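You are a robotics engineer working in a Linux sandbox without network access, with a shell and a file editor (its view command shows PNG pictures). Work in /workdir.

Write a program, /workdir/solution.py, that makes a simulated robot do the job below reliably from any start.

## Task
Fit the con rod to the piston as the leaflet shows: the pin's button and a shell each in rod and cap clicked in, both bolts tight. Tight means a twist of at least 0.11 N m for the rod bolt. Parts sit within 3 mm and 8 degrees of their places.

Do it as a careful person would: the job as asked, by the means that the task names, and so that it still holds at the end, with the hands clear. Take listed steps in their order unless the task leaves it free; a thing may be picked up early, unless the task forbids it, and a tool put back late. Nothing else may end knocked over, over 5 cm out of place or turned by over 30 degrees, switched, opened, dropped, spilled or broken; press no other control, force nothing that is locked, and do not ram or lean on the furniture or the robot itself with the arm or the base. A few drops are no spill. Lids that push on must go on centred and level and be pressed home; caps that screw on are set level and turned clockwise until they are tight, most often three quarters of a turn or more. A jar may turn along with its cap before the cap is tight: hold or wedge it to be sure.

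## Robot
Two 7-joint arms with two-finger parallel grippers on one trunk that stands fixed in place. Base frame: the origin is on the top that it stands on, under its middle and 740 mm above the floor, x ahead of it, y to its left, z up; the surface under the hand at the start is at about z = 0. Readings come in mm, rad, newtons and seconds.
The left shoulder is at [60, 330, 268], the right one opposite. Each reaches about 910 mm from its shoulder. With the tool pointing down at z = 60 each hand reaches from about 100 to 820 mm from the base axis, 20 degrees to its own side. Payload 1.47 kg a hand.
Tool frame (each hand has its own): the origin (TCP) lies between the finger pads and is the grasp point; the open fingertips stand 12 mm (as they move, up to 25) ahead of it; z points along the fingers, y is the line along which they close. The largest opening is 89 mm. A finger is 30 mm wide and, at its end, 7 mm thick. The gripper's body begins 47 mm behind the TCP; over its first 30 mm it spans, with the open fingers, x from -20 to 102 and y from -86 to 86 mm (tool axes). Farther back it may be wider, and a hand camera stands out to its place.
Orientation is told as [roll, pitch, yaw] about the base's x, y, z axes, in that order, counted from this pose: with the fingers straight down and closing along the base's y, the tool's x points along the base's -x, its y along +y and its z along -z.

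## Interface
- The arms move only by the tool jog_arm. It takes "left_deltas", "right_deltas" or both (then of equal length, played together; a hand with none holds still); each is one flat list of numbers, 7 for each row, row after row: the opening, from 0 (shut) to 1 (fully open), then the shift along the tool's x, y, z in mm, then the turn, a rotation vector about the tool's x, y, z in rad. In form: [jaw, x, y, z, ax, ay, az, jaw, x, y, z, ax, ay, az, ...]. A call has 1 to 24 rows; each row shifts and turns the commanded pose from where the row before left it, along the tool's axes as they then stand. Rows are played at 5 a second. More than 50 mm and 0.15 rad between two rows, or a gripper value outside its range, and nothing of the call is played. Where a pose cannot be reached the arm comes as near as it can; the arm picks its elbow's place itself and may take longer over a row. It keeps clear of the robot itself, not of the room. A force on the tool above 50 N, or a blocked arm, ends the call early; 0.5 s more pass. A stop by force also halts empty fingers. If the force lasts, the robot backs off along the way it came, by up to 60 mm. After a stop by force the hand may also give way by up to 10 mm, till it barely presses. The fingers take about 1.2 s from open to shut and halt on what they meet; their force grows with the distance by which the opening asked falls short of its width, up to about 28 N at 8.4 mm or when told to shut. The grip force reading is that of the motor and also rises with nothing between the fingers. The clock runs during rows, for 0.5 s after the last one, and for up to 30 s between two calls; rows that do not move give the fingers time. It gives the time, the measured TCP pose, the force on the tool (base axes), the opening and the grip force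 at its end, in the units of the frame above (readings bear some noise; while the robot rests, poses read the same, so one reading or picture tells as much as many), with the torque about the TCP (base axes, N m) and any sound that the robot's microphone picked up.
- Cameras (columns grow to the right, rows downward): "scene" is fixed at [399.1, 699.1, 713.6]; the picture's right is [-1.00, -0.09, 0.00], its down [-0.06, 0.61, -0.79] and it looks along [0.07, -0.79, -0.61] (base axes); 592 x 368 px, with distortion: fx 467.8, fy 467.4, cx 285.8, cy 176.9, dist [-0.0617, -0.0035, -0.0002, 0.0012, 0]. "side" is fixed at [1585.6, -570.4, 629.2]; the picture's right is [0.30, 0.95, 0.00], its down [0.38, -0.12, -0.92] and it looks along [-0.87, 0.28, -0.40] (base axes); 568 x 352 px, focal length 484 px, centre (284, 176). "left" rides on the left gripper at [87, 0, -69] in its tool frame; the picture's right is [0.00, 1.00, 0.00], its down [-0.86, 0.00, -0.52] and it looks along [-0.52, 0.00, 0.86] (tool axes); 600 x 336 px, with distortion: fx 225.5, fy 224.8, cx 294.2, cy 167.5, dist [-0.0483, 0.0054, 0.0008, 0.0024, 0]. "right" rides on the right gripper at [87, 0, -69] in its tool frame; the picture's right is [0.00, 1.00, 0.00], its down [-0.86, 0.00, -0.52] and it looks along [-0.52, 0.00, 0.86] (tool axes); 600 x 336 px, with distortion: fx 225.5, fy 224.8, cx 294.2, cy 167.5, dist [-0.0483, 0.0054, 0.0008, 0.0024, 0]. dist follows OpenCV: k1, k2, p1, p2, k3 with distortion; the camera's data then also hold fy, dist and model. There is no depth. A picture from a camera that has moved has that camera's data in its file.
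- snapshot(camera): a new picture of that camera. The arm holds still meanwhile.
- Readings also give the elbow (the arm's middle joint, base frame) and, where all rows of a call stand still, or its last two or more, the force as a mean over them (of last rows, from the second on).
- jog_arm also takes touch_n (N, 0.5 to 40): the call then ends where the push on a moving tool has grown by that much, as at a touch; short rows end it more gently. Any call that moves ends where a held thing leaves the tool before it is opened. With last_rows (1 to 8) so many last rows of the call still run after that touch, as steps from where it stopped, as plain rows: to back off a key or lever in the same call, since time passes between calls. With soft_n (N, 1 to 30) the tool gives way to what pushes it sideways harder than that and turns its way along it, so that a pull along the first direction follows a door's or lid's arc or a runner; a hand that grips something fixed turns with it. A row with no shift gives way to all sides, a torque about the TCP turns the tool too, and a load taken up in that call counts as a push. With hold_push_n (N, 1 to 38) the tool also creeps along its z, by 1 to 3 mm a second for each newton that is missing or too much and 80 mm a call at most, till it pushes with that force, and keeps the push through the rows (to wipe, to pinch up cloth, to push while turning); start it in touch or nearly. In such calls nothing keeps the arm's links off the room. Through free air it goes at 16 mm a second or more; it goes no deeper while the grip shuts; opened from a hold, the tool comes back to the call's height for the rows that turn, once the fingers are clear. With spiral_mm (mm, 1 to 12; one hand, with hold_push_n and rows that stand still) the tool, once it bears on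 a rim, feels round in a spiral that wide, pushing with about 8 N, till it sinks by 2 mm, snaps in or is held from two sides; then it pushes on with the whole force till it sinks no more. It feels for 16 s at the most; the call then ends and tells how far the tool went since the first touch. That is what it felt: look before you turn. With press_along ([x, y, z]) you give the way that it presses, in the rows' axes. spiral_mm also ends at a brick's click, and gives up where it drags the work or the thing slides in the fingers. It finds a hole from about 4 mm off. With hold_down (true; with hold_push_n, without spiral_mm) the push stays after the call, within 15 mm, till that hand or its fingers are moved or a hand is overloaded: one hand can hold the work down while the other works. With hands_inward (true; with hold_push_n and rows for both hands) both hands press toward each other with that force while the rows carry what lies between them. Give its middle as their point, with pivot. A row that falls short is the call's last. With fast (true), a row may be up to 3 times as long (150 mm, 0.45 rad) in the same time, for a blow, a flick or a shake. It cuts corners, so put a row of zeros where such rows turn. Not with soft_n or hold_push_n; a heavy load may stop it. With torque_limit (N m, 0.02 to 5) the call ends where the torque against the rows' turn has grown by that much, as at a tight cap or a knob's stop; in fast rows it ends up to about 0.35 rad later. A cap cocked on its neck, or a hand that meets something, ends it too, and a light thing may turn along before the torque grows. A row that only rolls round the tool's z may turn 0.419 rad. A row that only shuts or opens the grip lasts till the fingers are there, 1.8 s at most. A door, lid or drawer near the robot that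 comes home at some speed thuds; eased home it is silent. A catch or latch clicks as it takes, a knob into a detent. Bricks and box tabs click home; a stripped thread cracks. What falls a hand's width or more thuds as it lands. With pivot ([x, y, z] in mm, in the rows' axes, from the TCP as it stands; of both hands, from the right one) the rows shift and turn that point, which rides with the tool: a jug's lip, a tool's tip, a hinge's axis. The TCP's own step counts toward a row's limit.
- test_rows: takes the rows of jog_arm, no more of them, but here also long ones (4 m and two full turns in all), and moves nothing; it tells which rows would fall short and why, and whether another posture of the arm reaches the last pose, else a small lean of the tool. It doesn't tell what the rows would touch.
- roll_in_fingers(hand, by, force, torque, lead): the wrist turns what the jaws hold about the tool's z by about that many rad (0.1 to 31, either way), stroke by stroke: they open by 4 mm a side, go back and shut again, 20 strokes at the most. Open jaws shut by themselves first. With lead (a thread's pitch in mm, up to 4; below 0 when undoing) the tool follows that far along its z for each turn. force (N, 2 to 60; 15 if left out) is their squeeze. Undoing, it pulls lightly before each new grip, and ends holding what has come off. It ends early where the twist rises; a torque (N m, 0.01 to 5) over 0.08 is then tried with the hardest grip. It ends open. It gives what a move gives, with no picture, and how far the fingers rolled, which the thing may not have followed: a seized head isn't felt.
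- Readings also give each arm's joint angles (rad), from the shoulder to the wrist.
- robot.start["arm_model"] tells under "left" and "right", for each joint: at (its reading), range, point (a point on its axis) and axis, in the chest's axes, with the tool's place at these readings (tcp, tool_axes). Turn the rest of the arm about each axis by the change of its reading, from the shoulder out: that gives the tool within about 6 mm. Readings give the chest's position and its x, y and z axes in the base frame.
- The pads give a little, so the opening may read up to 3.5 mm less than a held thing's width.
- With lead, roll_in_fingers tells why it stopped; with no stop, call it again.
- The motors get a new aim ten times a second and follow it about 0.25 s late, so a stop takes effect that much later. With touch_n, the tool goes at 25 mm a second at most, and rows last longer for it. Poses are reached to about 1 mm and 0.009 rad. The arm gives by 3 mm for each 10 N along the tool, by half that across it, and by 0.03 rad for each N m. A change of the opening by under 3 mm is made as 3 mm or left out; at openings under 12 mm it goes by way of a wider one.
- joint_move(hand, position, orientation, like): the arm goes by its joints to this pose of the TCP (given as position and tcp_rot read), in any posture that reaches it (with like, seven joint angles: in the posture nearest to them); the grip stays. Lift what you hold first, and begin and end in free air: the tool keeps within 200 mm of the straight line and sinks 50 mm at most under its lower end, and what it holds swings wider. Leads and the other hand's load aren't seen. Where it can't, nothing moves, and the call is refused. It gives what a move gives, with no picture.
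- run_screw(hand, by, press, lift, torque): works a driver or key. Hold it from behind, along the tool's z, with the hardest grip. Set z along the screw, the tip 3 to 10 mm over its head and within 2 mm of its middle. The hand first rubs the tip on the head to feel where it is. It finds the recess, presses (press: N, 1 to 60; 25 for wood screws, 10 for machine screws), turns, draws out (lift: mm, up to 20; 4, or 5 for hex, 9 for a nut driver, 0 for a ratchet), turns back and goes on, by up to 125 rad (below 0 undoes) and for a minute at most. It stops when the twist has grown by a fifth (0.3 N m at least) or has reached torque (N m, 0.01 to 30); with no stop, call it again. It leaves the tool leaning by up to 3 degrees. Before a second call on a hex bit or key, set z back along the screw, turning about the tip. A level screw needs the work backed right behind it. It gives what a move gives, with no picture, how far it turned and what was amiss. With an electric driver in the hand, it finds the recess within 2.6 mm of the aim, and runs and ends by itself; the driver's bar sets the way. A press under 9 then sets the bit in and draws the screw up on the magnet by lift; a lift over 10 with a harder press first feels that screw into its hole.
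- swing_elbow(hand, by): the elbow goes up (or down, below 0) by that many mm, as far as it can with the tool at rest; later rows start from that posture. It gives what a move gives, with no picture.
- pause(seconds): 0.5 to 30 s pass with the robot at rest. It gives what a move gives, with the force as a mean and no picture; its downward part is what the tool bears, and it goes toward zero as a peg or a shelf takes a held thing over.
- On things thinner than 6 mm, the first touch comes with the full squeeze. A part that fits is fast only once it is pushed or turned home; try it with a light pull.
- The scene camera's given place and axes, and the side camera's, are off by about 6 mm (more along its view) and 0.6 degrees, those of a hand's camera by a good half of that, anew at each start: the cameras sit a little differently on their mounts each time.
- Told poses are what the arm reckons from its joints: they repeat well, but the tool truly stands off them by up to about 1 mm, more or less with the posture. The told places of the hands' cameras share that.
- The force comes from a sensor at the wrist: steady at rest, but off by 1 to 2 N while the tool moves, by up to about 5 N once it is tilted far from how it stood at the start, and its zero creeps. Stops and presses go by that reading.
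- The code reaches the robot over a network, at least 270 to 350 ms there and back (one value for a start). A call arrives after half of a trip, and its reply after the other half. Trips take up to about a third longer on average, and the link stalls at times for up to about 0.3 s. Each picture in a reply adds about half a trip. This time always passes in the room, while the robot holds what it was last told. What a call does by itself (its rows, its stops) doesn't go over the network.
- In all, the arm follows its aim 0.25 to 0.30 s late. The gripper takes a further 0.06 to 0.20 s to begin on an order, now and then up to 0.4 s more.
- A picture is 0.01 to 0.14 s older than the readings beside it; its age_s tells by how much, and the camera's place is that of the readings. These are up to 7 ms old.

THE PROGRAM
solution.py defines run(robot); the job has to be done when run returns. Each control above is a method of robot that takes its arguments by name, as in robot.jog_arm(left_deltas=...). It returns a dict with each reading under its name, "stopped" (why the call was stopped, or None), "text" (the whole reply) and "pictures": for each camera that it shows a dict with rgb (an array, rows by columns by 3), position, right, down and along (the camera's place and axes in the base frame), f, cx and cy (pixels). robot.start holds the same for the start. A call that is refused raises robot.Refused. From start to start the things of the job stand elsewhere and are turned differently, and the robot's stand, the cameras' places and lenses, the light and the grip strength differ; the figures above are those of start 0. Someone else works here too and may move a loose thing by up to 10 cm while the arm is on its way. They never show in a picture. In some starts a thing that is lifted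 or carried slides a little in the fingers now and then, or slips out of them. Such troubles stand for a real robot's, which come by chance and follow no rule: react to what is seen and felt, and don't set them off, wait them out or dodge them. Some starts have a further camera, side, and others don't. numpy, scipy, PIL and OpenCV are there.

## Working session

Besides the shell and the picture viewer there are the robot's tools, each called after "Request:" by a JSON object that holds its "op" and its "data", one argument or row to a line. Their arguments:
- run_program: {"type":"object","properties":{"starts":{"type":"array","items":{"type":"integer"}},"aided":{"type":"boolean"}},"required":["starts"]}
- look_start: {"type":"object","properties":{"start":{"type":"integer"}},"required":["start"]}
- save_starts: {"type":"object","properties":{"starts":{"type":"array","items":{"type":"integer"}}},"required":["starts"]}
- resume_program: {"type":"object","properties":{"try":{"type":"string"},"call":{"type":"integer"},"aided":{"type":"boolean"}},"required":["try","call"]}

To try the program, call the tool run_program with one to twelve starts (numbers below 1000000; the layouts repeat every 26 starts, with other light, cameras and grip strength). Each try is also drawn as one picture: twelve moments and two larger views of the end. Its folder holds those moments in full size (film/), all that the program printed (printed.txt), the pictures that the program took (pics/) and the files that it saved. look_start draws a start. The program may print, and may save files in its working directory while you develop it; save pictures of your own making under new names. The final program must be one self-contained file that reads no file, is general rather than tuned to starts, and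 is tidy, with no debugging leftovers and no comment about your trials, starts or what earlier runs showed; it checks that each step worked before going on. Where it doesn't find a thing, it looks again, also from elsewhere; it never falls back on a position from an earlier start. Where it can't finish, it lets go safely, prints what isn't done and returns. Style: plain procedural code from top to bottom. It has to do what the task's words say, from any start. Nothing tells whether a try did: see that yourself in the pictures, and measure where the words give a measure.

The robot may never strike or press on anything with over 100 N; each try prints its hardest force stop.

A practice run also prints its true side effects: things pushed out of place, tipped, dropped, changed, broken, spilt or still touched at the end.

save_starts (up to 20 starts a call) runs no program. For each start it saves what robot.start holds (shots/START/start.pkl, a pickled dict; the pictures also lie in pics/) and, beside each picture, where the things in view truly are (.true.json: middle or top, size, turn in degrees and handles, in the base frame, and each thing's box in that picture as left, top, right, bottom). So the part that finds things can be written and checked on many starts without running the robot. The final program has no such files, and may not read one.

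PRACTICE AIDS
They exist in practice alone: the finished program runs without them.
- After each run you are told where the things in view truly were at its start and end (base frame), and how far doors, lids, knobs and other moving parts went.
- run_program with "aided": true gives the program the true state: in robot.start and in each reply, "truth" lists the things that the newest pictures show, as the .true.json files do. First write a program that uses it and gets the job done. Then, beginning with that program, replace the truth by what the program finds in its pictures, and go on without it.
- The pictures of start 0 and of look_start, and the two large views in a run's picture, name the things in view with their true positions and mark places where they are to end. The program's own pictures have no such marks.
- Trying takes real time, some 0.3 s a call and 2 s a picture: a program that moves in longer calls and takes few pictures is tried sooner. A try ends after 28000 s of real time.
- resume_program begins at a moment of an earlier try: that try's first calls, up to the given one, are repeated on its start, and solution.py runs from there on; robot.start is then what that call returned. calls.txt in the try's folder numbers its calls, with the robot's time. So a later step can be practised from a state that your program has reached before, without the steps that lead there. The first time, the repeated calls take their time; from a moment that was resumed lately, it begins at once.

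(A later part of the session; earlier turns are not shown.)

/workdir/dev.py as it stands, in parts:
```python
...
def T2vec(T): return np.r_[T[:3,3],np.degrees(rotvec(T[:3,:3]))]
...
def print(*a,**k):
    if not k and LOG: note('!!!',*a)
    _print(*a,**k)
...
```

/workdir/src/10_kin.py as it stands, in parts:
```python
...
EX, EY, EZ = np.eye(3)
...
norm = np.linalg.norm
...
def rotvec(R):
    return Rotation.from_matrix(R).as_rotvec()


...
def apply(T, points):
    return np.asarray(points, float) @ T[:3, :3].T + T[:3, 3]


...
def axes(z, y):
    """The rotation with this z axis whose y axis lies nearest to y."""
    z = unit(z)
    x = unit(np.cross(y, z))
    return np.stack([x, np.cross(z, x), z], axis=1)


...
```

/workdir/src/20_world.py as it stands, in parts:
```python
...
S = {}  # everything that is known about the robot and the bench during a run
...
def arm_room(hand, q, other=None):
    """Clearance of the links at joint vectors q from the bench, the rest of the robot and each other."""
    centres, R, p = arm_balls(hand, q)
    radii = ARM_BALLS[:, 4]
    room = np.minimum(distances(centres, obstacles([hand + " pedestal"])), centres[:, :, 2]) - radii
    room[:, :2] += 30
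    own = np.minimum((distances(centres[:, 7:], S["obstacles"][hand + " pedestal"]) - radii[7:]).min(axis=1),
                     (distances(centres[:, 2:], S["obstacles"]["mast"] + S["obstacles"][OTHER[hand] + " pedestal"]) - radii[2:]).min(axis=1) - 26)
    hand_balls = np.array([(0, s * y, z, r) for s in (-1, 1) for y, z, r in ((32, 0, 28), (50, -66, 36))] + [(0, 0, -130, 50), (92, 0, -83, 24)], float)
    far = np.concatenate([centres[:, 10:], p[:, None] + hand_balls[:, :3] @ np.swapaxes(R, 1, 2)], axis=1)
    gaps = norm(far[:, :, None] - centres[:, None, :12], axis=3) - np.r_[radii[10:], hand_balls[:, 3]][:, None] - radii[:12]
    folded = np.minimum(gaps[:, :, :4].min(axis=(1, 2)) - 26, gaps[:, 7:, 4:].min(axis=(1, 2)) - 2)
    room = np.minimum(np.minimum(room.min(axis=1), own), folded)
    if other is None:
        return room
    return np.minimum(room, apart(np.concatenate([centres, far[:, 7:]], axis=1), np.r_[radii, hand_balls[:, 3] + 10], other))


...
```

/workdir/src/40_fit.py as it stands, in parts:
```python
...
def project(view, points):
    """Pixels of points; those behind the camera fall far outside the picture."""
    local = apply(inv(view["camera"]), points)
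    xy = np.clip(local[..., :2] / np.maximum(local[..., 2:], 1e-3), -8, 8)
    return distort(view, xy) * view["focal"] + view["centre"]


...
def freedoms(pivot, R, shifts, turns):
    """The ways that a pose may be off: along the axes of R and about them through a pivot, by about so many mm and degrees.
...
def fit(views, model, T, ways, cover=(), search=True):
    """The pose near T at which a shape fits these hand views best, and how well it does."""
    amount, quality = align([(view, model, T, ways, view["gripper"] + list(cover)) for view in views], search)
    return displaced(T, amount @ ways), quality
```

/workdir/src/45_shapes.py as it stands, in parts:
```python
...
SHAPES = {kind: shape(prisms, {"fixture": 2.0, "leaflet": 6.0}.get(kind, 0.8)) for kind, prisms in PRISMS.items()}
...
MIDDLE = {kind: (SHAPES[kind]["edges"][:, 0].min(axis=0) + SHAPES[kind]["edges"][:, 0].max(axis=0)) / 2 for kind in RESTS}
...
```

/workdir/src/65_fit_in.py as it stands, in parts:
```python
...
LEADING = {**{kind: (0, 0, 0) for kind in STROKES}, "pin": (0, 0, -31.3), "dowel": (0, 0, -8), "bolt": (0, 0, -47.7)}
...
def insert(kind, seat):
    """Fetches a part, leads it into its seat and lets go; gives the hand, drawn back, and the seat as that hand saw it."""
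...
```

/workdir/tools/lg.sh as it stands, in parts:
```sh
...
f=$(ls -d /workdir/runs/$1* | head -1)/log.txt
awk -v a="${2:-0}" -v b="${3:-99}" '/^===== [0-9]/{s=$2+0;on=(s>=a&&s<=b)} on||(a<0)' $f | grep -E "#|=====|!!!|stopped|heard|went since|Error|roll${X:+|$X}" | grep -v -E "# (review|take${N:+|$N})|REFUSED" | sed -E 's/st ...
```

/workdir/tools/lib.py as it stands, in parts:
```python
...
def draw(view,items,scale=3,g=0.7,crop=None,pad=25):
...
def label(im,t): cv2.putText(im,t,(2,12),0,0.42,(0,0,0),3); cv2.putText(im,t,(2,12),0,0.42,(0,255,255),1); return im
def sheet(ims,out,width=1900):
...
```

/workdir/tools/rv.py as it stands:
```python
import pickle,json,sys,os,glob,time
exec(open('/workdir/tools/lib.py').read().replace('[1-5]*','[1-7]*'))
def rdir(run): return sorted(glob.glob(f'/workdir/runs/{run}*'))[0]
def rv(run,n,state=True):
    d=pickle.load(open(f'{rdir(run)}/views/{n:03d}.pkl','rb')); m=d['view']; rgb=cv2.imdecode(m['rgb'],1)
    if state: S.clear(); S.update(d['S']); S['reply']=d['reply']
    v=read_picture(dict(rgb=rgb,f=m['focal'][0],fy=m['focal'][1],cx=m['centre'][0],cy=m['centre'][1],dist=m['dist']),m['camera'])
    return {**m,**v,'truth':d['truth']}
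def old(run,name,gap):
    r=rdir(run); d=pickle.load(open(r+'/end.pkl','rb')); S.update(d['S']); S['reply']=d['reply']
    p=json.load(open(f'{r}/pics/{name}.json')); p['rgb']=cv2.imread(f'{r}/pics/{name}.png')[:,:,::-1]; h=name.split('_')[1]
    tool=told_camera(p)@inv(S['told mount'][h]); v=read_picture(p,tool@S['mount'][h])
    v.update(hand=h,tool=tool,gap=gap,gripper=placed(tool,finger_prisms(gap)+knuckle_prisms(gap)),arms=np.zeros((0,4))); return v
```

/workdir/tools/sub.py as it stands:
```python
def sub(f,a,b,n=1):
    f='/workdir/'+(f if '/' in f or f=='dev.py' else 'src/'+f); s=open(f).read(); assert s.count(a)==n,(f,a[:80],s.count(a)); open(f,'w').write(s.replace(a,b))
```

```bash
cd /workdir && python3 - <<'E'
import sys; sys.path.insert(0,'tools')
from sub import sub
sub('src/20_world.py','''np.r_[radii, hand_balls[:, 3] + 10], other))''','''np.r_[radii, hand_balls[:, 3] + 10], other) - 26)''')
E
grep -n "examine bolt" runs/025_start0/log.txt runs/025_start6/log.txt runs/025_start9/log.txt runs/024_start2/log.txt | cut -c6-170; ls runs/025_start0/views | tr '\n' ' ' | tail -c 300; ls runs/025_start6/views | tr '\n' ' ' | tail -c 250
```

```text
025_start0/log.txt:398:  # examine bolt [ 0.  0.1 0.1 0.1 -0.2 -0.2] TRUE [-0.3 -0.3 0.3] tilt 85/85 [0.6] 
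025_start0/log.txt:406:  # examine bolt [ 0.1 -0.  0.2 -0. -0.2 0.1] TRUE [-0.7 0.1 -1.1] tilt 0/0 [0.54 0.55 0.57 0.57] 
025_start0/log.txt:436:  # examine bolt [-0.4 0. -0.4 -0.  0.5 -0. ] TRUE [ 0.9 0.9 -1.2] tilt 85/84 [0.44 0.49 0.48 0.49] 
025_start0/log.txt:447:  # examine bolt [ 2.5 -0.2 1.3 -0.2 13.6 -0. ] TRUE [-6.1 0.3 -7. ] tilt 0/13 [0.3 0.37 0.4 0.4 ] 3s
025_start0/log.txt:451:  # examine bolt [-0. -0.1 -0. -0.  0.1 -0. ] TRUE [-6.2 -0.3 -7.4] tilt 14/0 [0.37 0.36 0.35 0.35] 
025_start6/log.txt:507:  # examine bolt [-0.  0. -0. -0. -0.2 0. ] TRUE [ 0.7 -0.3 -0.7] tilt 85/83 [0.47 0.46 0.47 0.46] 
025_start6/log.txt:514:  # examine bolt [-0.1 0. -0.1 -0.1 -0.4 -0.1] TRUE [ 0.5 -0.6 -0.4] tilt 1/1 [0.44 0.44 0.39 0.42] 
025_start6/log.txt:541:  # examine bolt [ 0.3 0.  0.4 0.1 -0.2 -0.3] TRUE [ 0.4 0.3 -1.3] tilt 85/85 [0.65] 
025_start6/log.txt:552:  # examine bolt [ 2.  -0.1  0.9 -0.3 -10.4  0.4] TRUE [ 1.4 0. -3.4] tilt 2/11 [0.38 0.58 0.59 0.59] 3s
025_start6/log.txt:556:  # examine bolt [ 0.1 0.  0.1 0. -0.1 -0. ] TRUE [ 1.3 0.4 -4.1] tilt 8/0 [0.61] 
025_start9/log.txt:462:  # examine bolt [ 0.1 0.  0.1 0. -0.1 -0.1] TRUE [0.1 0.5 0.5] tilt 85/85 [0.62] 
025_start9/log.txt:470:  # examine bolt [-0.1 -0. -0.1 -0. -0.1 0.1] TRUE [-0.6 0.8 0.7] tilt 1/0 [0.6] 
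025_start9/log.txt:499:  # examine bolt [-0.1 -0. -0.1 0.2 -0.2 -0.2] TRUE [-0.6 0.3 0.2] tilt 85/85 [0.69] 
025_start9/log.txt:506:  # examine bolt [-0.  0. -0.1 0. -0. -0. ] TRUE [-0.3 -0.3 0. ] tilt 0/0 [0.61] 
024_start2/log.txt:458:  # examine bolt [ 0.1 -0.  0.1 -0.1 -0.1 0.1] TRUE [ 0.4 0.3 -1.1] tilt 85/85 [0.63] 
024_start2/log.txt:467:  # examine bolt [-0.  0. -0. -0. -0.1 0. ] TRUE [ 1.1 0.1 -1.3] tilt 0/0 [0.5 0.54 0.54 0.54] 
024_start2/log.txt:493:  # examine bolt [ 0. -0.  0.  0.1 -0.7 0.2] TRUE [-0.1 -1. -0. ] tilt 85/84 [0.44 0.47 0.49 0.48] 
024_start2/log.txt:501:  # examine bolt [ 0.  0. -0. -0. -0.1 -0.1] TRUE [ 0.7 -0.1 -0.3] tilt 1/0 [0.32 0.36 0.37 0.37] 
pkl 272.pkl 276.pkl 283.pkl 287.pkl 289.pkl 294.pkl 299.pkl 306.pkl 313.pkl 315.pkl 320.pkl 325.pkl 327.pkl 330.pkl 337.pkl 342.pkl 357.pkl 367.pkl 390.pkl 400.pkl 423.pkl 431.pkl 454.pkl 464.pkl 485.pkl 493.pkl 516.pkl 526.pkl 549.pkl 559.pkl 580.pkl 590.pkl 611.pkl 621.pkl 644.pkl 654.pkl 677.pkl l 378.pkl 385.pkl 389.pkl 391.pkl 396.pkl 401.pkl 403.pkl 406.pkl 414.pkl 419.pkl 436.pkl 446.pkl 469.pkl 479.pkl 502.pkl 512.pkl 535.pkl 545.pkl 568.pkl 576.pkl 597.pkl 606.pkl 629.pkl 639.pkl 662.pkl 670.pkl 693.pkl 703.pkl 726.pkl 736.pkl 759.pkl 
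```

```bash
cd /workdir && cat > tools/t26.py <<'E'
exec(open('/workdir/tools/rv.py').read())
ims=[]
for run,ns in (('025_start0',(299,320,325,327,330)),('025_start6',(396,401,403,406))):
    for n in ns:
        v=rv(run,n); h=v['hand']; held=S['held'].get(h)
        if not held: continue
        c=project(v,apply(v['tool']@held['meant'],MIDDLE[held['kind']])).astype(int); crop=[max(c[0]-50,0),max(c[1]-75,0),c[0]+50,min(c[1]+85,336)]
        ims.append(label(draw(v,[],3.5,0.5,crop),f'{run[4:]} {n}')); 
        if n in(299,325,401): ims.append(label(draw(v,[(SHAPES[held['kind']],v['tool']@held['part'],v['gripper'])],3.5,0.5,crop),'model'))
sheet(ims,'/tmp/m.png',2150)
E
python3 tools/t26.py
```

```text
(no output)
```

View /tmp/m.png

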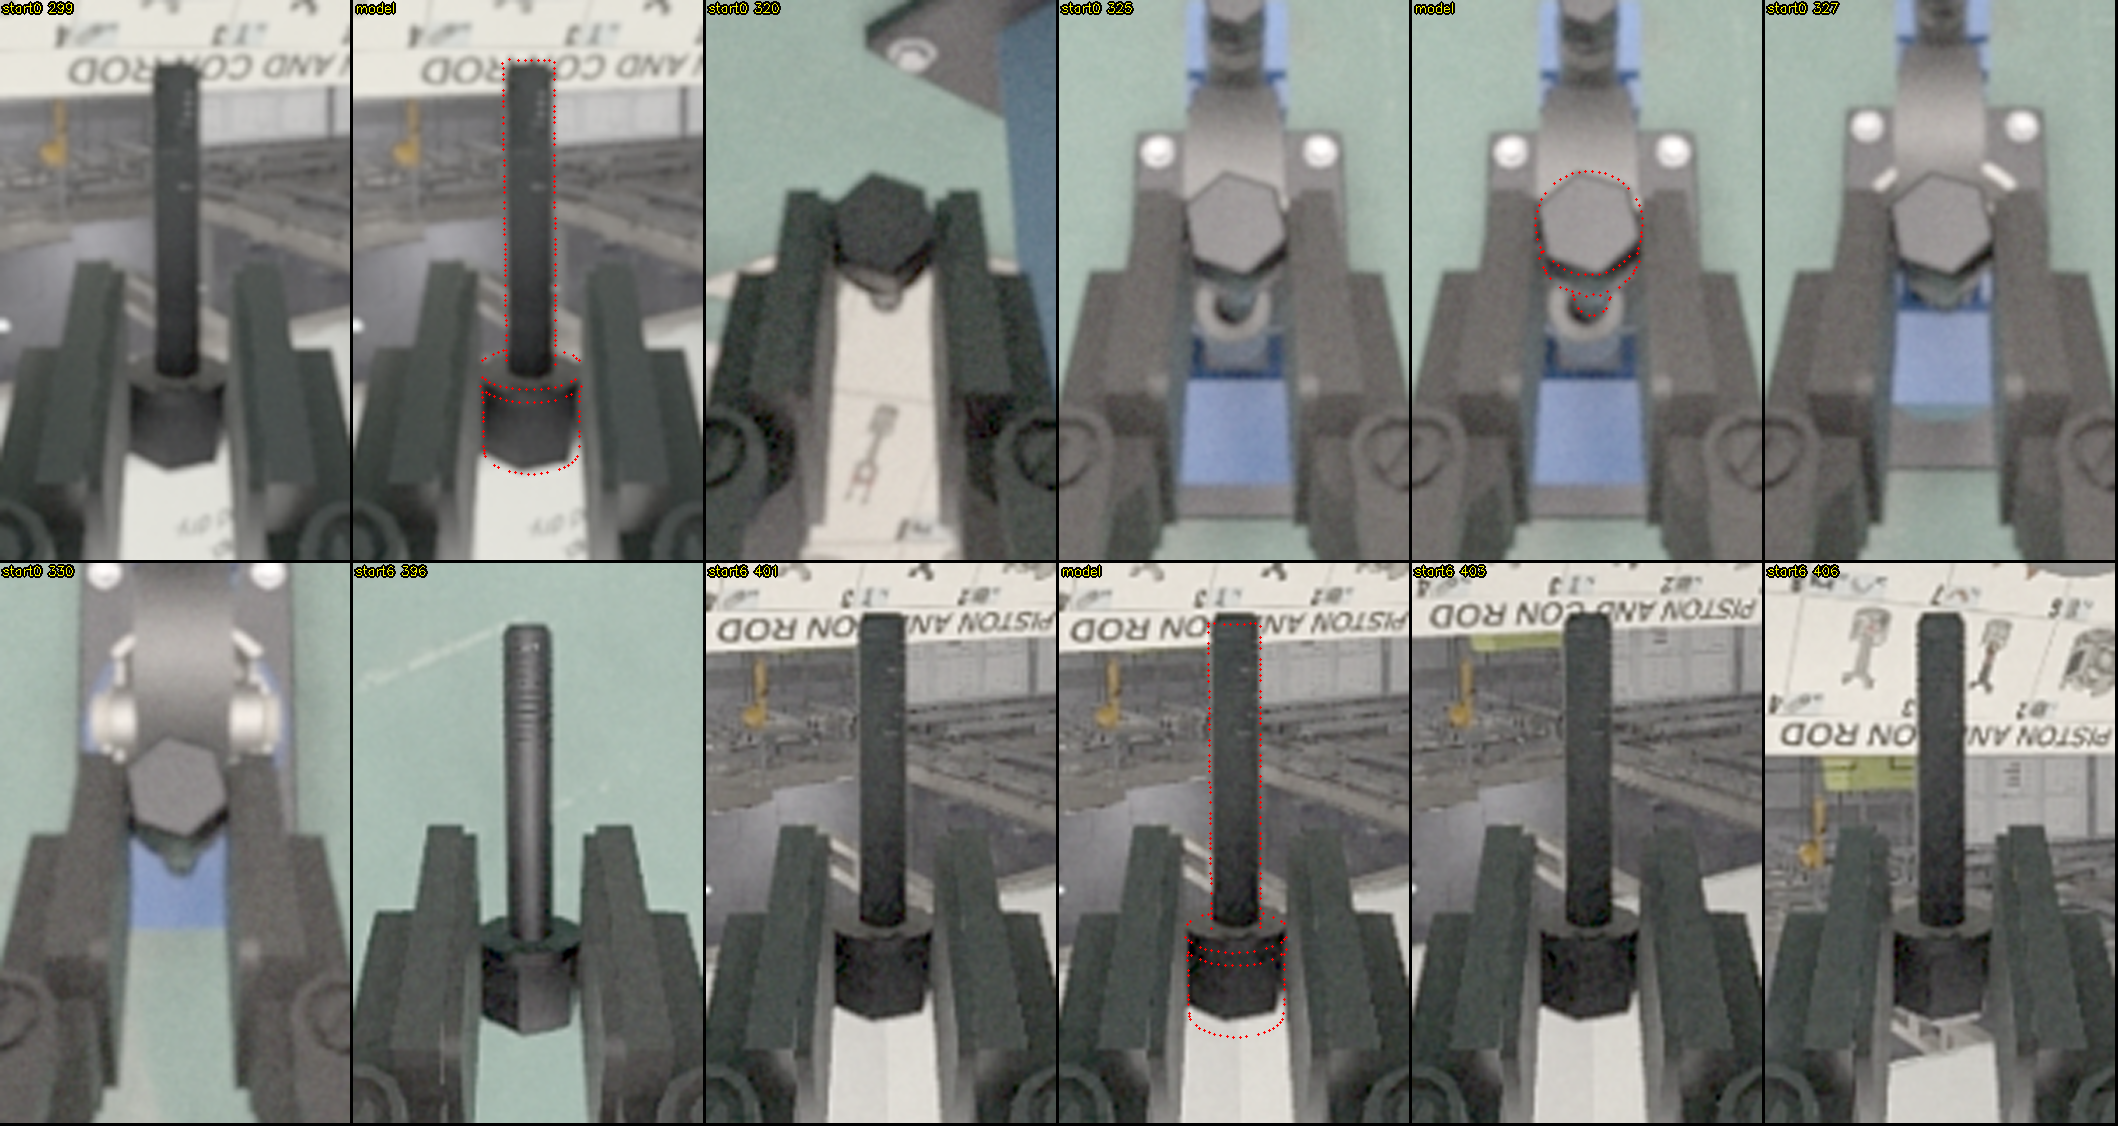

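```bash
cd /workdir && grep -E "examine rod|snapshot" runs/025_start5/log.txt | sed -n 10,22p | cut -c1-150; cat > tools/t26.py <<'E'
exec(open('/workdir/tools/rv.py').read())
ims=[]
for run,ns in (('025_start5',(50,60,65)),('024_start2',(52,93))):
    for n in ns:
        n=min([int(os.path.basename(f)[:3]) for f in glob.glob(rdir(run)+'/views/*')],key=lambda k:abs(k-n))
        v=rv(run,n); h=v['hand']; held=S['held'].get(h)
        if not held: continue
        ims.append(label(draw(v,[(SHAPES[held['kind']],v['tool']@held['part'],v['gripper'])],2,0.6,[150,0,450,336]),f'{run[4:]} {n}')); 
sheet(ims,'/tmp/m.png',1900)
E
python3 tools/t26.py
```

```text
44 snapshot right
48 snapshot right
50 snapshot right
55 snapshot right
  # examine rod [-0.3 0.2 -0.3 0.2 -0.2 -0.1] TRUE [0.1 0.4 0.5] tilt 90/90 [0.58] 
59 snapshot right
62 snapshot right
  # examine rod [-3.  0.1 1. -0.1 0.2 -0.9] TRUE [-0.1 0.1 1.8] tilt 3/1 [0.25 0.4 0.42 0.4 ] 4s
65 snapshot right
  # examine rod [-0.  0.1 -0.  0.1 -0.1 -0.1] TRUE [-1.1 -0.7 1.9] tilt 3/0 [0.44 0.44 0.45 0.44] 
73 snapshot right
  # examine rod [-0.  0.  0.  0.  0.1 -0.1] TRUE [-0.1 0.  2.4] tilt 2/0 [0.44 0.44 0.45 0.45] 
81 snapshot rightTraceback (most recent call last):
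  File "/workdir/tools/t26.py", line 5, in <module>
    n=min([int(os.path.basename(f)[:3]) for f in glob.glob(rdir(run)+'/views/*')],key=lambda k:abs(k-n))
ValueError: min() iterable argument is empty
```

View /tmp/m.png

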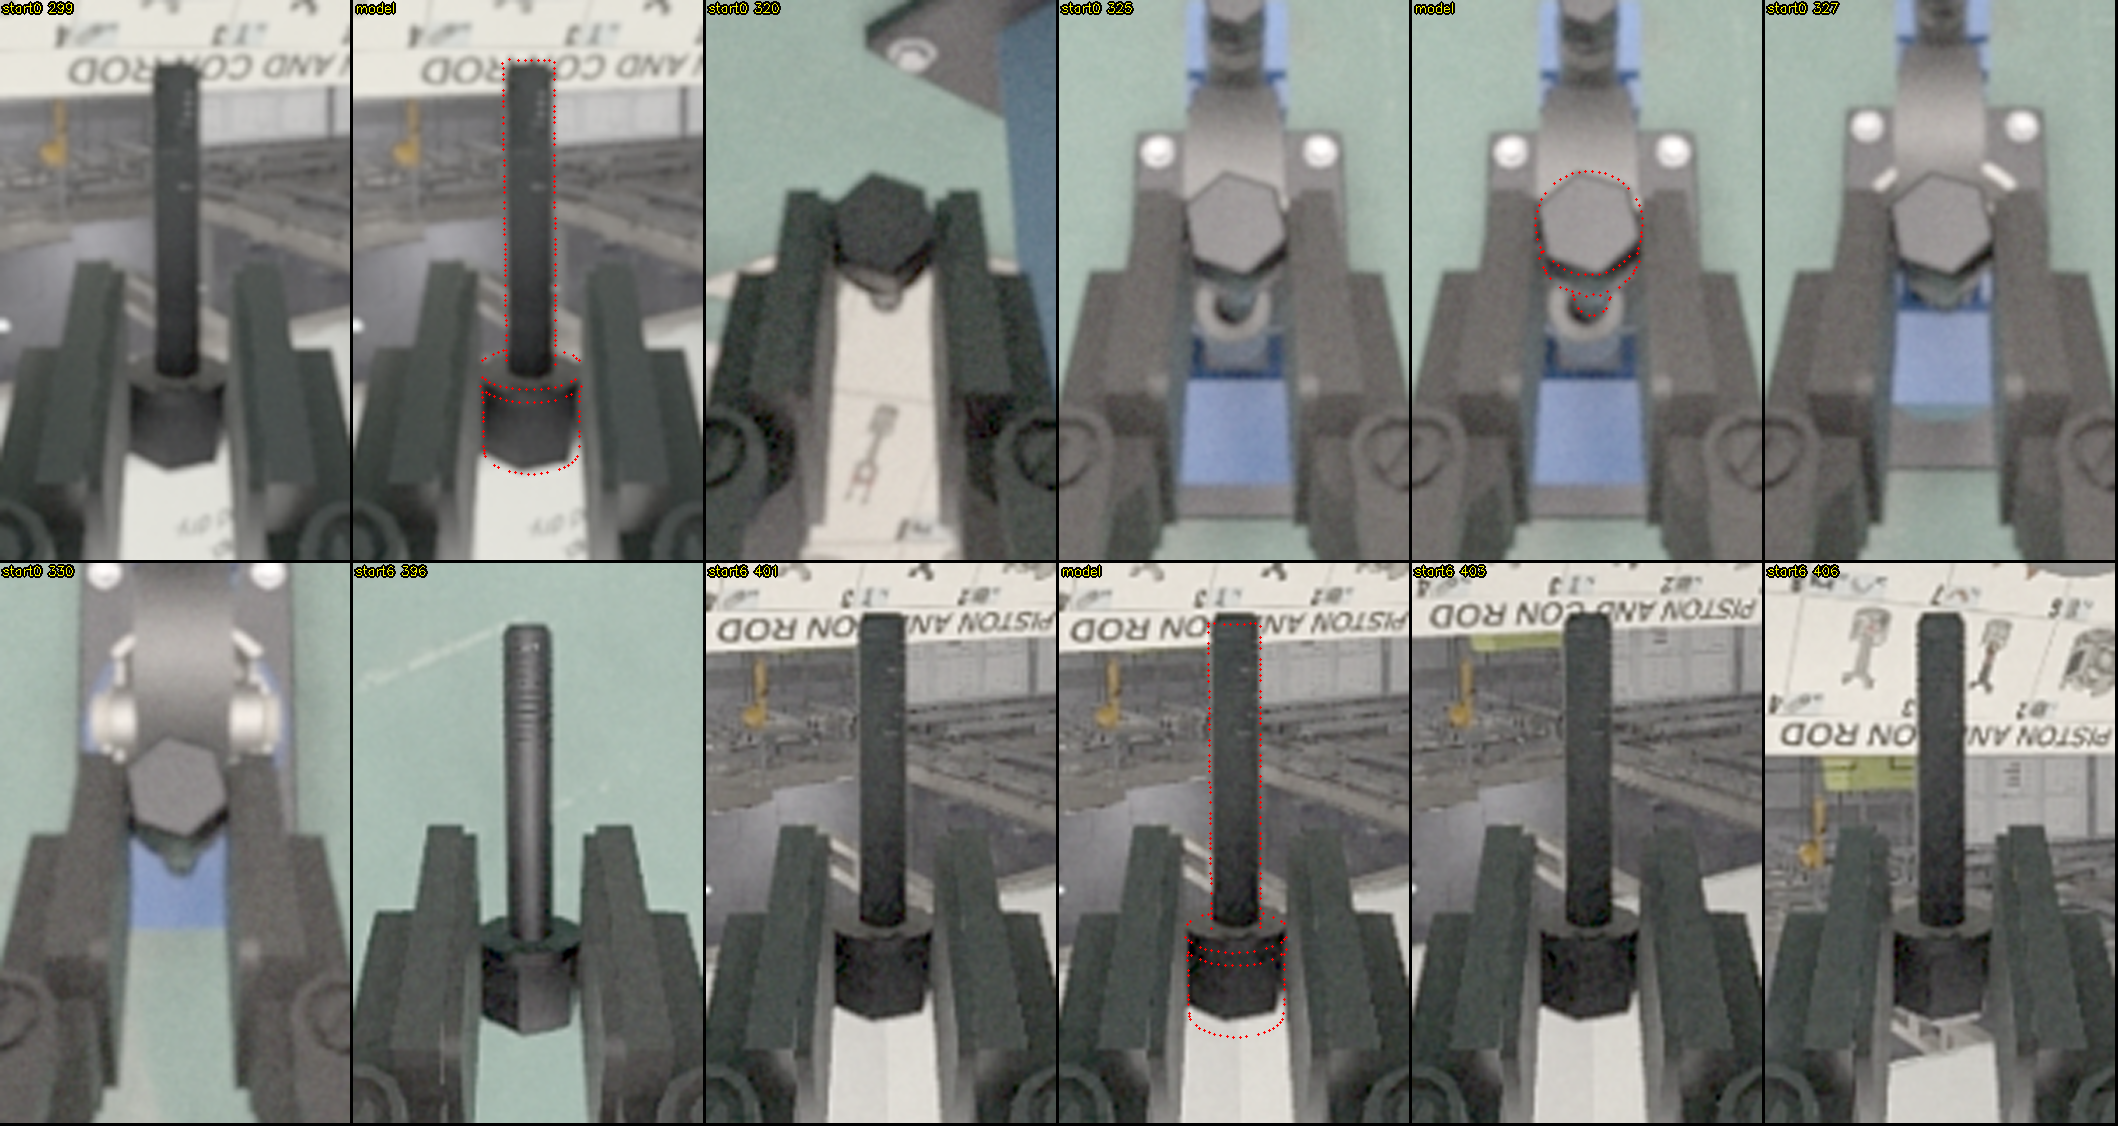

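```bash
cd /workdir && sed -i "s/(('025_start5',(50,60,65)),('024_start2',(52,93)))/(('025_start5',(55,59,65)),)/" tools/t26.py && python3 tools/t26.py && python3 - <<'E'
exec(open('/workdir/tools/rv.py').read())
for n in (55,59,65,81):
    v=rv('025_start5',n); t=[t for t in v['truth'] if t['name']=='con rod'][0]; print({k:x for k,x in t.items() if k!='box'}); 
    h=S['held'][v['hand']]; print(T2vec(h['part']), v['tool'][:3,:3].T@-EZ)
E
```

```text
{'name': 'con rod', 'centre': [642.0, -225.0, 122.0], 'size': [85.0, 24.0, 158.0], 'yaw': 45.0, 'tilt': 90, 'foot_top_z': [109.0, 134.0]}
[-77.43   0.   -22.09  90.54 -90.73 -52.71] [-0.5   0.    0.87]
{'name': 'con rod', 'centre': [442.0, -123.0, 162.0], 'size': [85.0, 24.0, 158.0], 'yaw': -44.0, 'tilt': 3, 'foot_top_z': [82.0, 242.0]}
[-77.6    0.43 -22.58  90.73 -90.9  -52.78] [ 0.87 -0.01  0.5 ]
{'name': 'con rod', 'centre': [443.0, -122.0, 160.0], 'size': [85.0, 24.0, 158.0], 'yaw': -45.0, 'tilt': 3, 'foot_top_z': [80.0, 239.0]}
[-80.7    1.46 -21.43  89.95 -91.63 -53.26] [ 0.86 -0.02  0.5 ]
{'name': 'con rod', 'centre': [444.0, -122.0, 160.0], 'size': [85.0, 24.0, 158.0], 'yaw': -45.0, 'tilt': 3, 'foot_top_z': [81.0, 240.0]}
[-80.73   1.91 -21.48  89.9  -91.81 -53.4 ] [ 0.87 -0.03  0.5 ]
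```

View /tmp/m.png

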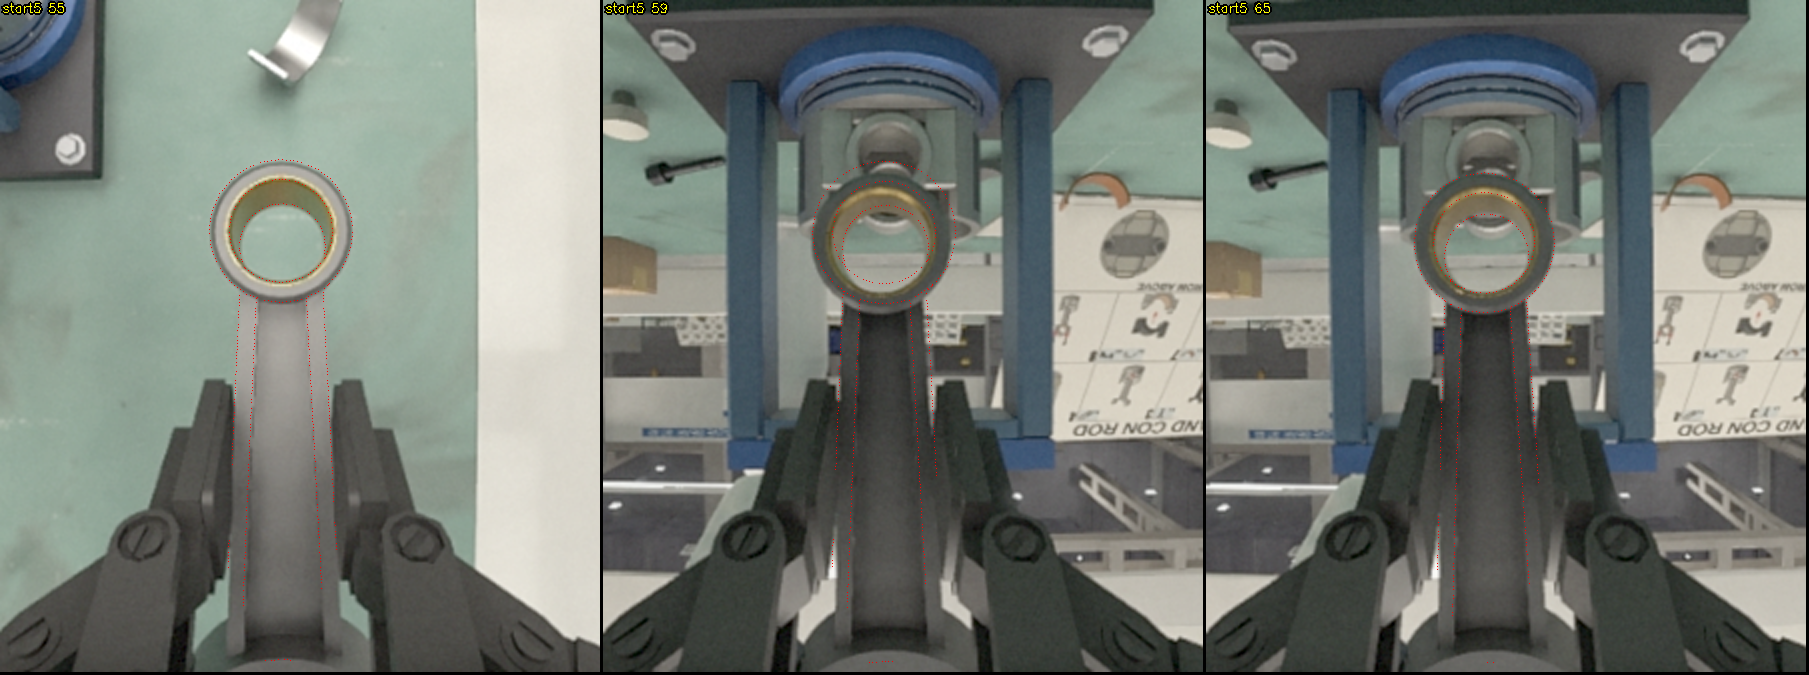

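```bash
cd /workdir && cat > tools/t27.py <<'E'
exec(open('/workdir/tools/rv.py').read())
import re
NAMES={'rod':'con rod','pin':'gudgeon pin','button':'pin button','dowel':'ring dowel','copper shell':'copper bearing shell','bright shell':'bright bearing shell','cap':'rod cap','lined cap':'rod cap','bolt':'rod bolt'}
for run in sys.argv[1:]:
  for d in sorted(glob.glob(f'runs/{run}*')):
    name=os.path.basename(d); last=None; out=[]; ref=None
    for l in open(d+'/log.txt'):
        if ' snapshot ' in l: last=int(l.split()[0])
        if '# examine' in l and os.path.exists(f'{d}/views/{last:03d}.pkl'):
            v=rv(name,last); held=S['held'][v['hand']]; kind=held['kind']
            if ref is None or ref[0]!=kind or not np.allclose(ref[1],held['meant']) or last-ref[3]>25: ref=[kind,held['meant'],held['part'],last]; out.append('\n'+name[4:]+' '+kind[:6]+' %d'%last)
            ref[3]=last
            tool=v['tool']; T=tool@ref[2]; pad=apply(tool,held['pad']); R=axes(pad-v['camera'][:3,3],tool[:3,1])
            same,q=fit([v],SHAPES[kind],T,freedoms(pad,R,(0.4,0.3,0.15),(0.5,0.8,0.5)),search=False)
            o,q2=max((fit([v],SHAPES[kind],T,freedoms(pad,R,(s,0.3,s),(0.7,2,0.7))) for s in (1.5,4,4)),key=lambda f:f[1])
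            lead=LEADING[kind] if kind!='rod' else (0,0,-140)
            e=(apply(o,lead)-apply(T,lead))@R; a=np.degrees(rotvec(o[:3,:3]@T[:3,:3].T))@R
            t=min([t for t in v['truth'] if t['name']==NAMES[kind]],key=lambda t:norm(t['centre']-pad),default=None)
            te=(t['centre']-apply(T,MIDDLE[kind]))@R if t else np.zeros(3)
            out.append('| %d/%d %.1f %.1f %.1f T %.0f %.0f'%(100*q,100*q2,e[0],e[2],a[1],te[0],te[2]))
    print(' '.join(out[:70]),end='')
E
python3 tools/t27.py 025 | cut -c1-150
```

```text
start0 rod 56 | 42/42 -0.8 0.1 -0.3 T -1 1 | 37/38 -0.6 0.8 -0.6 T -0 1 
start0 pin 78 | 43/50 -0.4 -1.6 0.4 T -1 -1 | 41/41 -0.4 -1.0 -0.9 T -1 -1 
start0 button 111 | 43/46 -0.6 1.1 0.0 T -1 -1 | 38/39 -1.4 -6.2 -0.0 T -0 -0 
start0 dowel 149 | 67/68 -0.6 0.6 -0.6 T -0 -0 | 46/47 -0.0 2.9 -0.3 T 0 -1 
start0 dowel 174 | 41/46 0.2 2.2 -0.4 T -0 -1 | 61/62 -0.4 -0.9 0.1 T 0 -0 
start0 copper 195 | 54/56 0.0 0.0 -0.6 T 0 0 | 70/71 0.1 -0.3 -0.5 T -0 1 
start0 bright 226 | 53/53 -0.3 -0.4 0.1 T -0 -1 | 55/57 -0.3 -0.7 0.3 T 0 0 
start0 lined  254 | 60/64 -0.1 -0.6 0.1 T -0 -0 | 42/44 -0.2 -0.6 0.1 T 0 -1 
start0 lined  272 | 59/59 -0.2 0.0 -0.2 T -1 -1 | 60/61 -0.5 -0.1 -0.4 T -1 -0 
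start0 bolt 294 | 59/62 0.6 1.6 -1.0 T 0 0 | 53/54 0.8 1.4 -1.0 T -1 -0 
start0 bolt 320 | 43/48 -0.0 0.7 0.8 T -0 -1 | 28/36 -0.8 4.9 -0.9 T -1 -1 | 24/37 -1.0 5.3 0.7 T -1 -1
start1 rod 54 | 59/59 0.4 -0.1 0.3 T 0 -1 | 61/61 -0.1 -0.3 0.0 T -0 -1 
start1 pin 81 | 59/60 0.1 -0.9 0.2 T 0 -1 | 47/50 1.1 -7.1 0.5 T 0 -1 
start1 button 114 | 56/60 -0.2 1.5 -0.1 T -1 -1 | 54/54 -0.4 -0.3 0.0 T -0 -1
start3 rod 52 | 54/54 -0.5 0.2 -0.2 T 0 1 | 44/44 -0.2 0.5 -0.3 T 0 0 
start3 pin 73 | 55/55 0.9 -0.7 0.4 T 1 -1 | 44/49 0.9 0.2 -0.9 T 1 0 
start3 button 107 | 49/53 0.6 1.6 1.3 T 0 -1 | 54/49 0.2 0.4 0.4 T 0 -1
start5 rod 55 | 57/58 -0.3 0.3 0.2 T 0 0 | 17/46 -1.1 3.7 1.7 T -0 4 | 16/46 -1.1 3.7 1.7 T -1 5 | 17/47 -1.2 3.6 1.8 T -0 5 | 16/46 -1.2 3.4 1.9 T -0
start6 rod 52 | 64/65 -0.2 -0.2 0.1 T -0 -1 | 58/59 -0.3 -0.3 0.1 T -1 -0 
start6 pin 77 | 59/57 -0.4 3.3 0.3 T -0 -1 | 47/47 0.0 0.4 0.3 T 0 0 
start6 button 110 | 54/55 -0.4 -0.7 -0.0 T -1 -1 
start6 button 127 | 37/43 0.6 -2.2 2.8 T 0 0 | 44/54 0.5 -1.4 3.2 T -1 0 
start6 dowel 166 | 35/53 0.2 4.7 -1.1 T 0 0 | 35/47 -0.7 -0.8 -0.3 T -1 -0 | 56/64 0.9 1.8 -0.1 T 1 -1 | 43/47 0.2 -3.4 -0.0 T 1 -1 
start6 copper 212 | 73/73 -0.2 0.4 0.3 T -1 -1 | 70/73 -0.2 0.2 0.5 T -1 -0 
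start6 bright 241 | 75/77 -0.2 0.6 -0.2 T 0 -0 | 68/75 0.4 1.8 0.2 T -0 1 | 60/76 1.3 2.0 0.8 T 2 1 | 56/71 1.3 1.9 0.8 T 2 1 
start6 bright 293 | 70/75 0.0 -1.1 1.0 T 0 -2 | 63/68 -0.0 -1.1 1.1 T -0 -1 
start6 lined  327 | 72/73 -0.1 -0.3 -0.0 T 0 -1 | 72/73 -0.1 -0.3 -0.1 T -0 -1 
start6 lined  349 | 41/41 -0.4 -1.1 0.5 T -1 -1 | 42/47 -0.4 1.5 -2.8 T 0 1 
start6 bolt 374 | 46/45 -0.5 0.0 -0.5 T 0 -1 | 44/44 -1.8 -0.3 -2.0 T -0 -1 
start6 bolt 396 | 64/65 0.9 0.7 -0.6 T -0 -1 | 37/54 3.2 1.9 -1.4 T 2 0 | 48/61 2.9 1.1 -0.3 T 2 0
start9 rod 53 | 50/53 -0.0 0.6 -0.1 T 0 -1 | 37/41 0.2 1.2 -0.4 T -0 1 | 34/38 -0.1 0.6 0.1 T -0 2 
start9 pin 85 | 53/56 -0.3 -1.2 0.4 T -0 -1 | 40/44 0.3 -4.2 0.5 T -1 -0 
start9 button 120 | 44/44 -0.2 -0.5 -0.0 T -0 0 | 51/53 -1.0 -4.9 -0.0 T -1 -0 
start9 dowel 156 | 45/50 0.0 3.4 0.1 T -0 0 | 38/48 -0.8 -2.2 0.5 T 0 0 
start9 dowel 204 | 57/59 -0.7 1.3 -0.7 T -1 -2 | 57/61 -1.3 -2.1 -0.0 T -1 -1 
start9 copper 225 | 68/68 0.1 0.0 0.0 T -1 -1 | 70/72 0.1 0.5 -0.3 T -1 1 
start9 bright 256 | 67/67 0.2 0.3 -0.0 T -0 -0 | 66/67 0.3 0.6 -0.2 T -1 1 
start9 lined  284 | 67/67 -0.1 -0.4 0.1 T -1 1 | 65/68 -0.2 -0.4 -0.1 T -0 -0 
start9 lined  307 | 60/61 -0.2 -0.3 -0.4 T -0 -0 | 54/55 -0.2 0.1 -0.2 T 0 -0 
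start9 bolt 331 | 62/62 0.4 0.5 -0.7 T 1 0 | 59/57 0.9 0.8 -0.5 T 0 1 
start9 bolt 356 | 68/69 -0.1 0.5 -0.1 T -0 1 | 60/57 0.8 2.2 -1.6 T -0 0
```

```bash
cd /workdir && grep -h -B7 -A0 "# insert button" runs/025_start[0139]/log.txt | grep -v -E "joint|snap|refresh" | sed -E 's/stopped in row/row/; s/right hand: |left hand: //' | cut -c1-140; grep -h "# press" runs/025_start[069]/log.txt | head -20 | tr '\n' ' '
```

```text
116 jog_a r r: 1 [434.8 -125.1 61.0] f [-0.1 -0.7 0.1] g 23.7  
117 jog_a r r: 1 [434.8 -125.0 60.9] f [-0.1 -0.7 0.1] g 23.7  
118 jog_a r r: 1 [434.5 -125.2 59.7] f [0.0 -0.6 0.0] g 23.7  
119 jog_a r r: 7 touc: 5 [422.9 -137.3 60.1] f [0.4 0.3 -0.6] g 23.7 row 7 touch 
120 jog_a r r: 2 [422.9 -137.6 60.1] f [0.1 -0.6 0.1] g 39.6  
121 jog_a r r: 5 [436.1 -96.2 93.1] f [-0.2 -0.6 0.1] g 39.6  
  # insert button [-0.46 0.3  2.85 0.16 0.04 0.14] 25s
--
119 jog_a r r: 1 [505.1 -197.9 60.1] f [-0.5 -0.2 0.3] g 24.0  
120 jog_a r r: 1 [505.0 -197.8 60.1] f [-0.4 -0.4 0.4] g 24.0  
121 jog_a r r: 1 [505.2 -196.5 61.0] f [-0.2 -0.4 0.3] g 24.0  
122 jog_a r r: 7 touc: 5 [493.4 -207.9 60.4] f [1.0 0.3 -1.2] g 24.0 row 7 touch 
123 jog_a r r: 2 [493.3 -208.1 60.6] f [-0.1 -0.3 0.4] g 39.6  
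124 jog_a r r: 5 [506.9 -167.2 94.4] f [-0.1 -0.1 0.1] g 39.6  
  # insert button [-0.57 -0.48 4.39 0.3  0.12 -0.02] 26s
--
  # examine button [-0. -0. -0. -0. -0.3 -0. ] TRUE [0.8 0.1 0. ] tilt 90/90 [0.54 0.6 0.54 0.61] 
112 jog_a r r: 1 [498.9 -193.1 60.3] f [-0.6 -0.1 -0.7] g 24.0  
113 jog_a r r: 7 touc: 5 [486.8 -204.9 60.5] f [0.0 0.9 -1.3] g 24.0 row 7 touch 
114 jog_a r r: 2 [486.9 -205.2 61.2] f [0.5 -0.3 1.0] g 39.5  
115 jog_a r r: 5 [478.9 -155.7 84.4] f [-0.3 -0.2 -0.3] g 39.5  
  # insert button [-0.24 0.03 3.02 0.34 0.11 0.06] 26s
--
126 jog_a r r: 1 [507.1 -196.3 60.4] f [-1.6 0.4 0.4] g 24.0  
127 jog_a r r: 1 [506.5 -197.4 60.2] f [-1.5 0.4 0.2] g 24.0  
128 jog_a r r: 1 [506.9 -196.1 60.3] f [-1.6 0.4 0.3] g 24.0  
129 jog_a r r: 7 touc: 5 [493.9 -208.8 59.7] f [-0.8 0.8 -0.3] g 24.0 row 7 touch 
130 jog_a r r: 2 [493.9 -208.7 59.6] f [-1.4 0.5 0.4] g 39.6  
131 jog_a r r: 5 [507.2 -167.7 94.0] f [-1.5 0.5 0.3] g 39.6  
  # insert button [-0.69 0.35 2.3  0.38 0.04 0.07] 24s
  # press 0.9 right 12s   # press 2.2 right 10s   # press -0.1 right 9s   # press 0.6 right 7s   # press 0.2 right 9s   # press -8.4 right 7s   # press -8.4 right 6s   # press -8.0 right 7s   # press -8.1 right 6s   # press -8.0 right 7s   # press -8.5 right 6s   # press -8.9 right 7s   # press -8.6 right 7s   # press -8.7 right 7s   # press -7.8 right 7s   # press 1.3 right 9s   # press 1.8 right 9s   # press -0.0 right 7s   # press 0.2 right 8s   # press 0.2 right 8s 
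```

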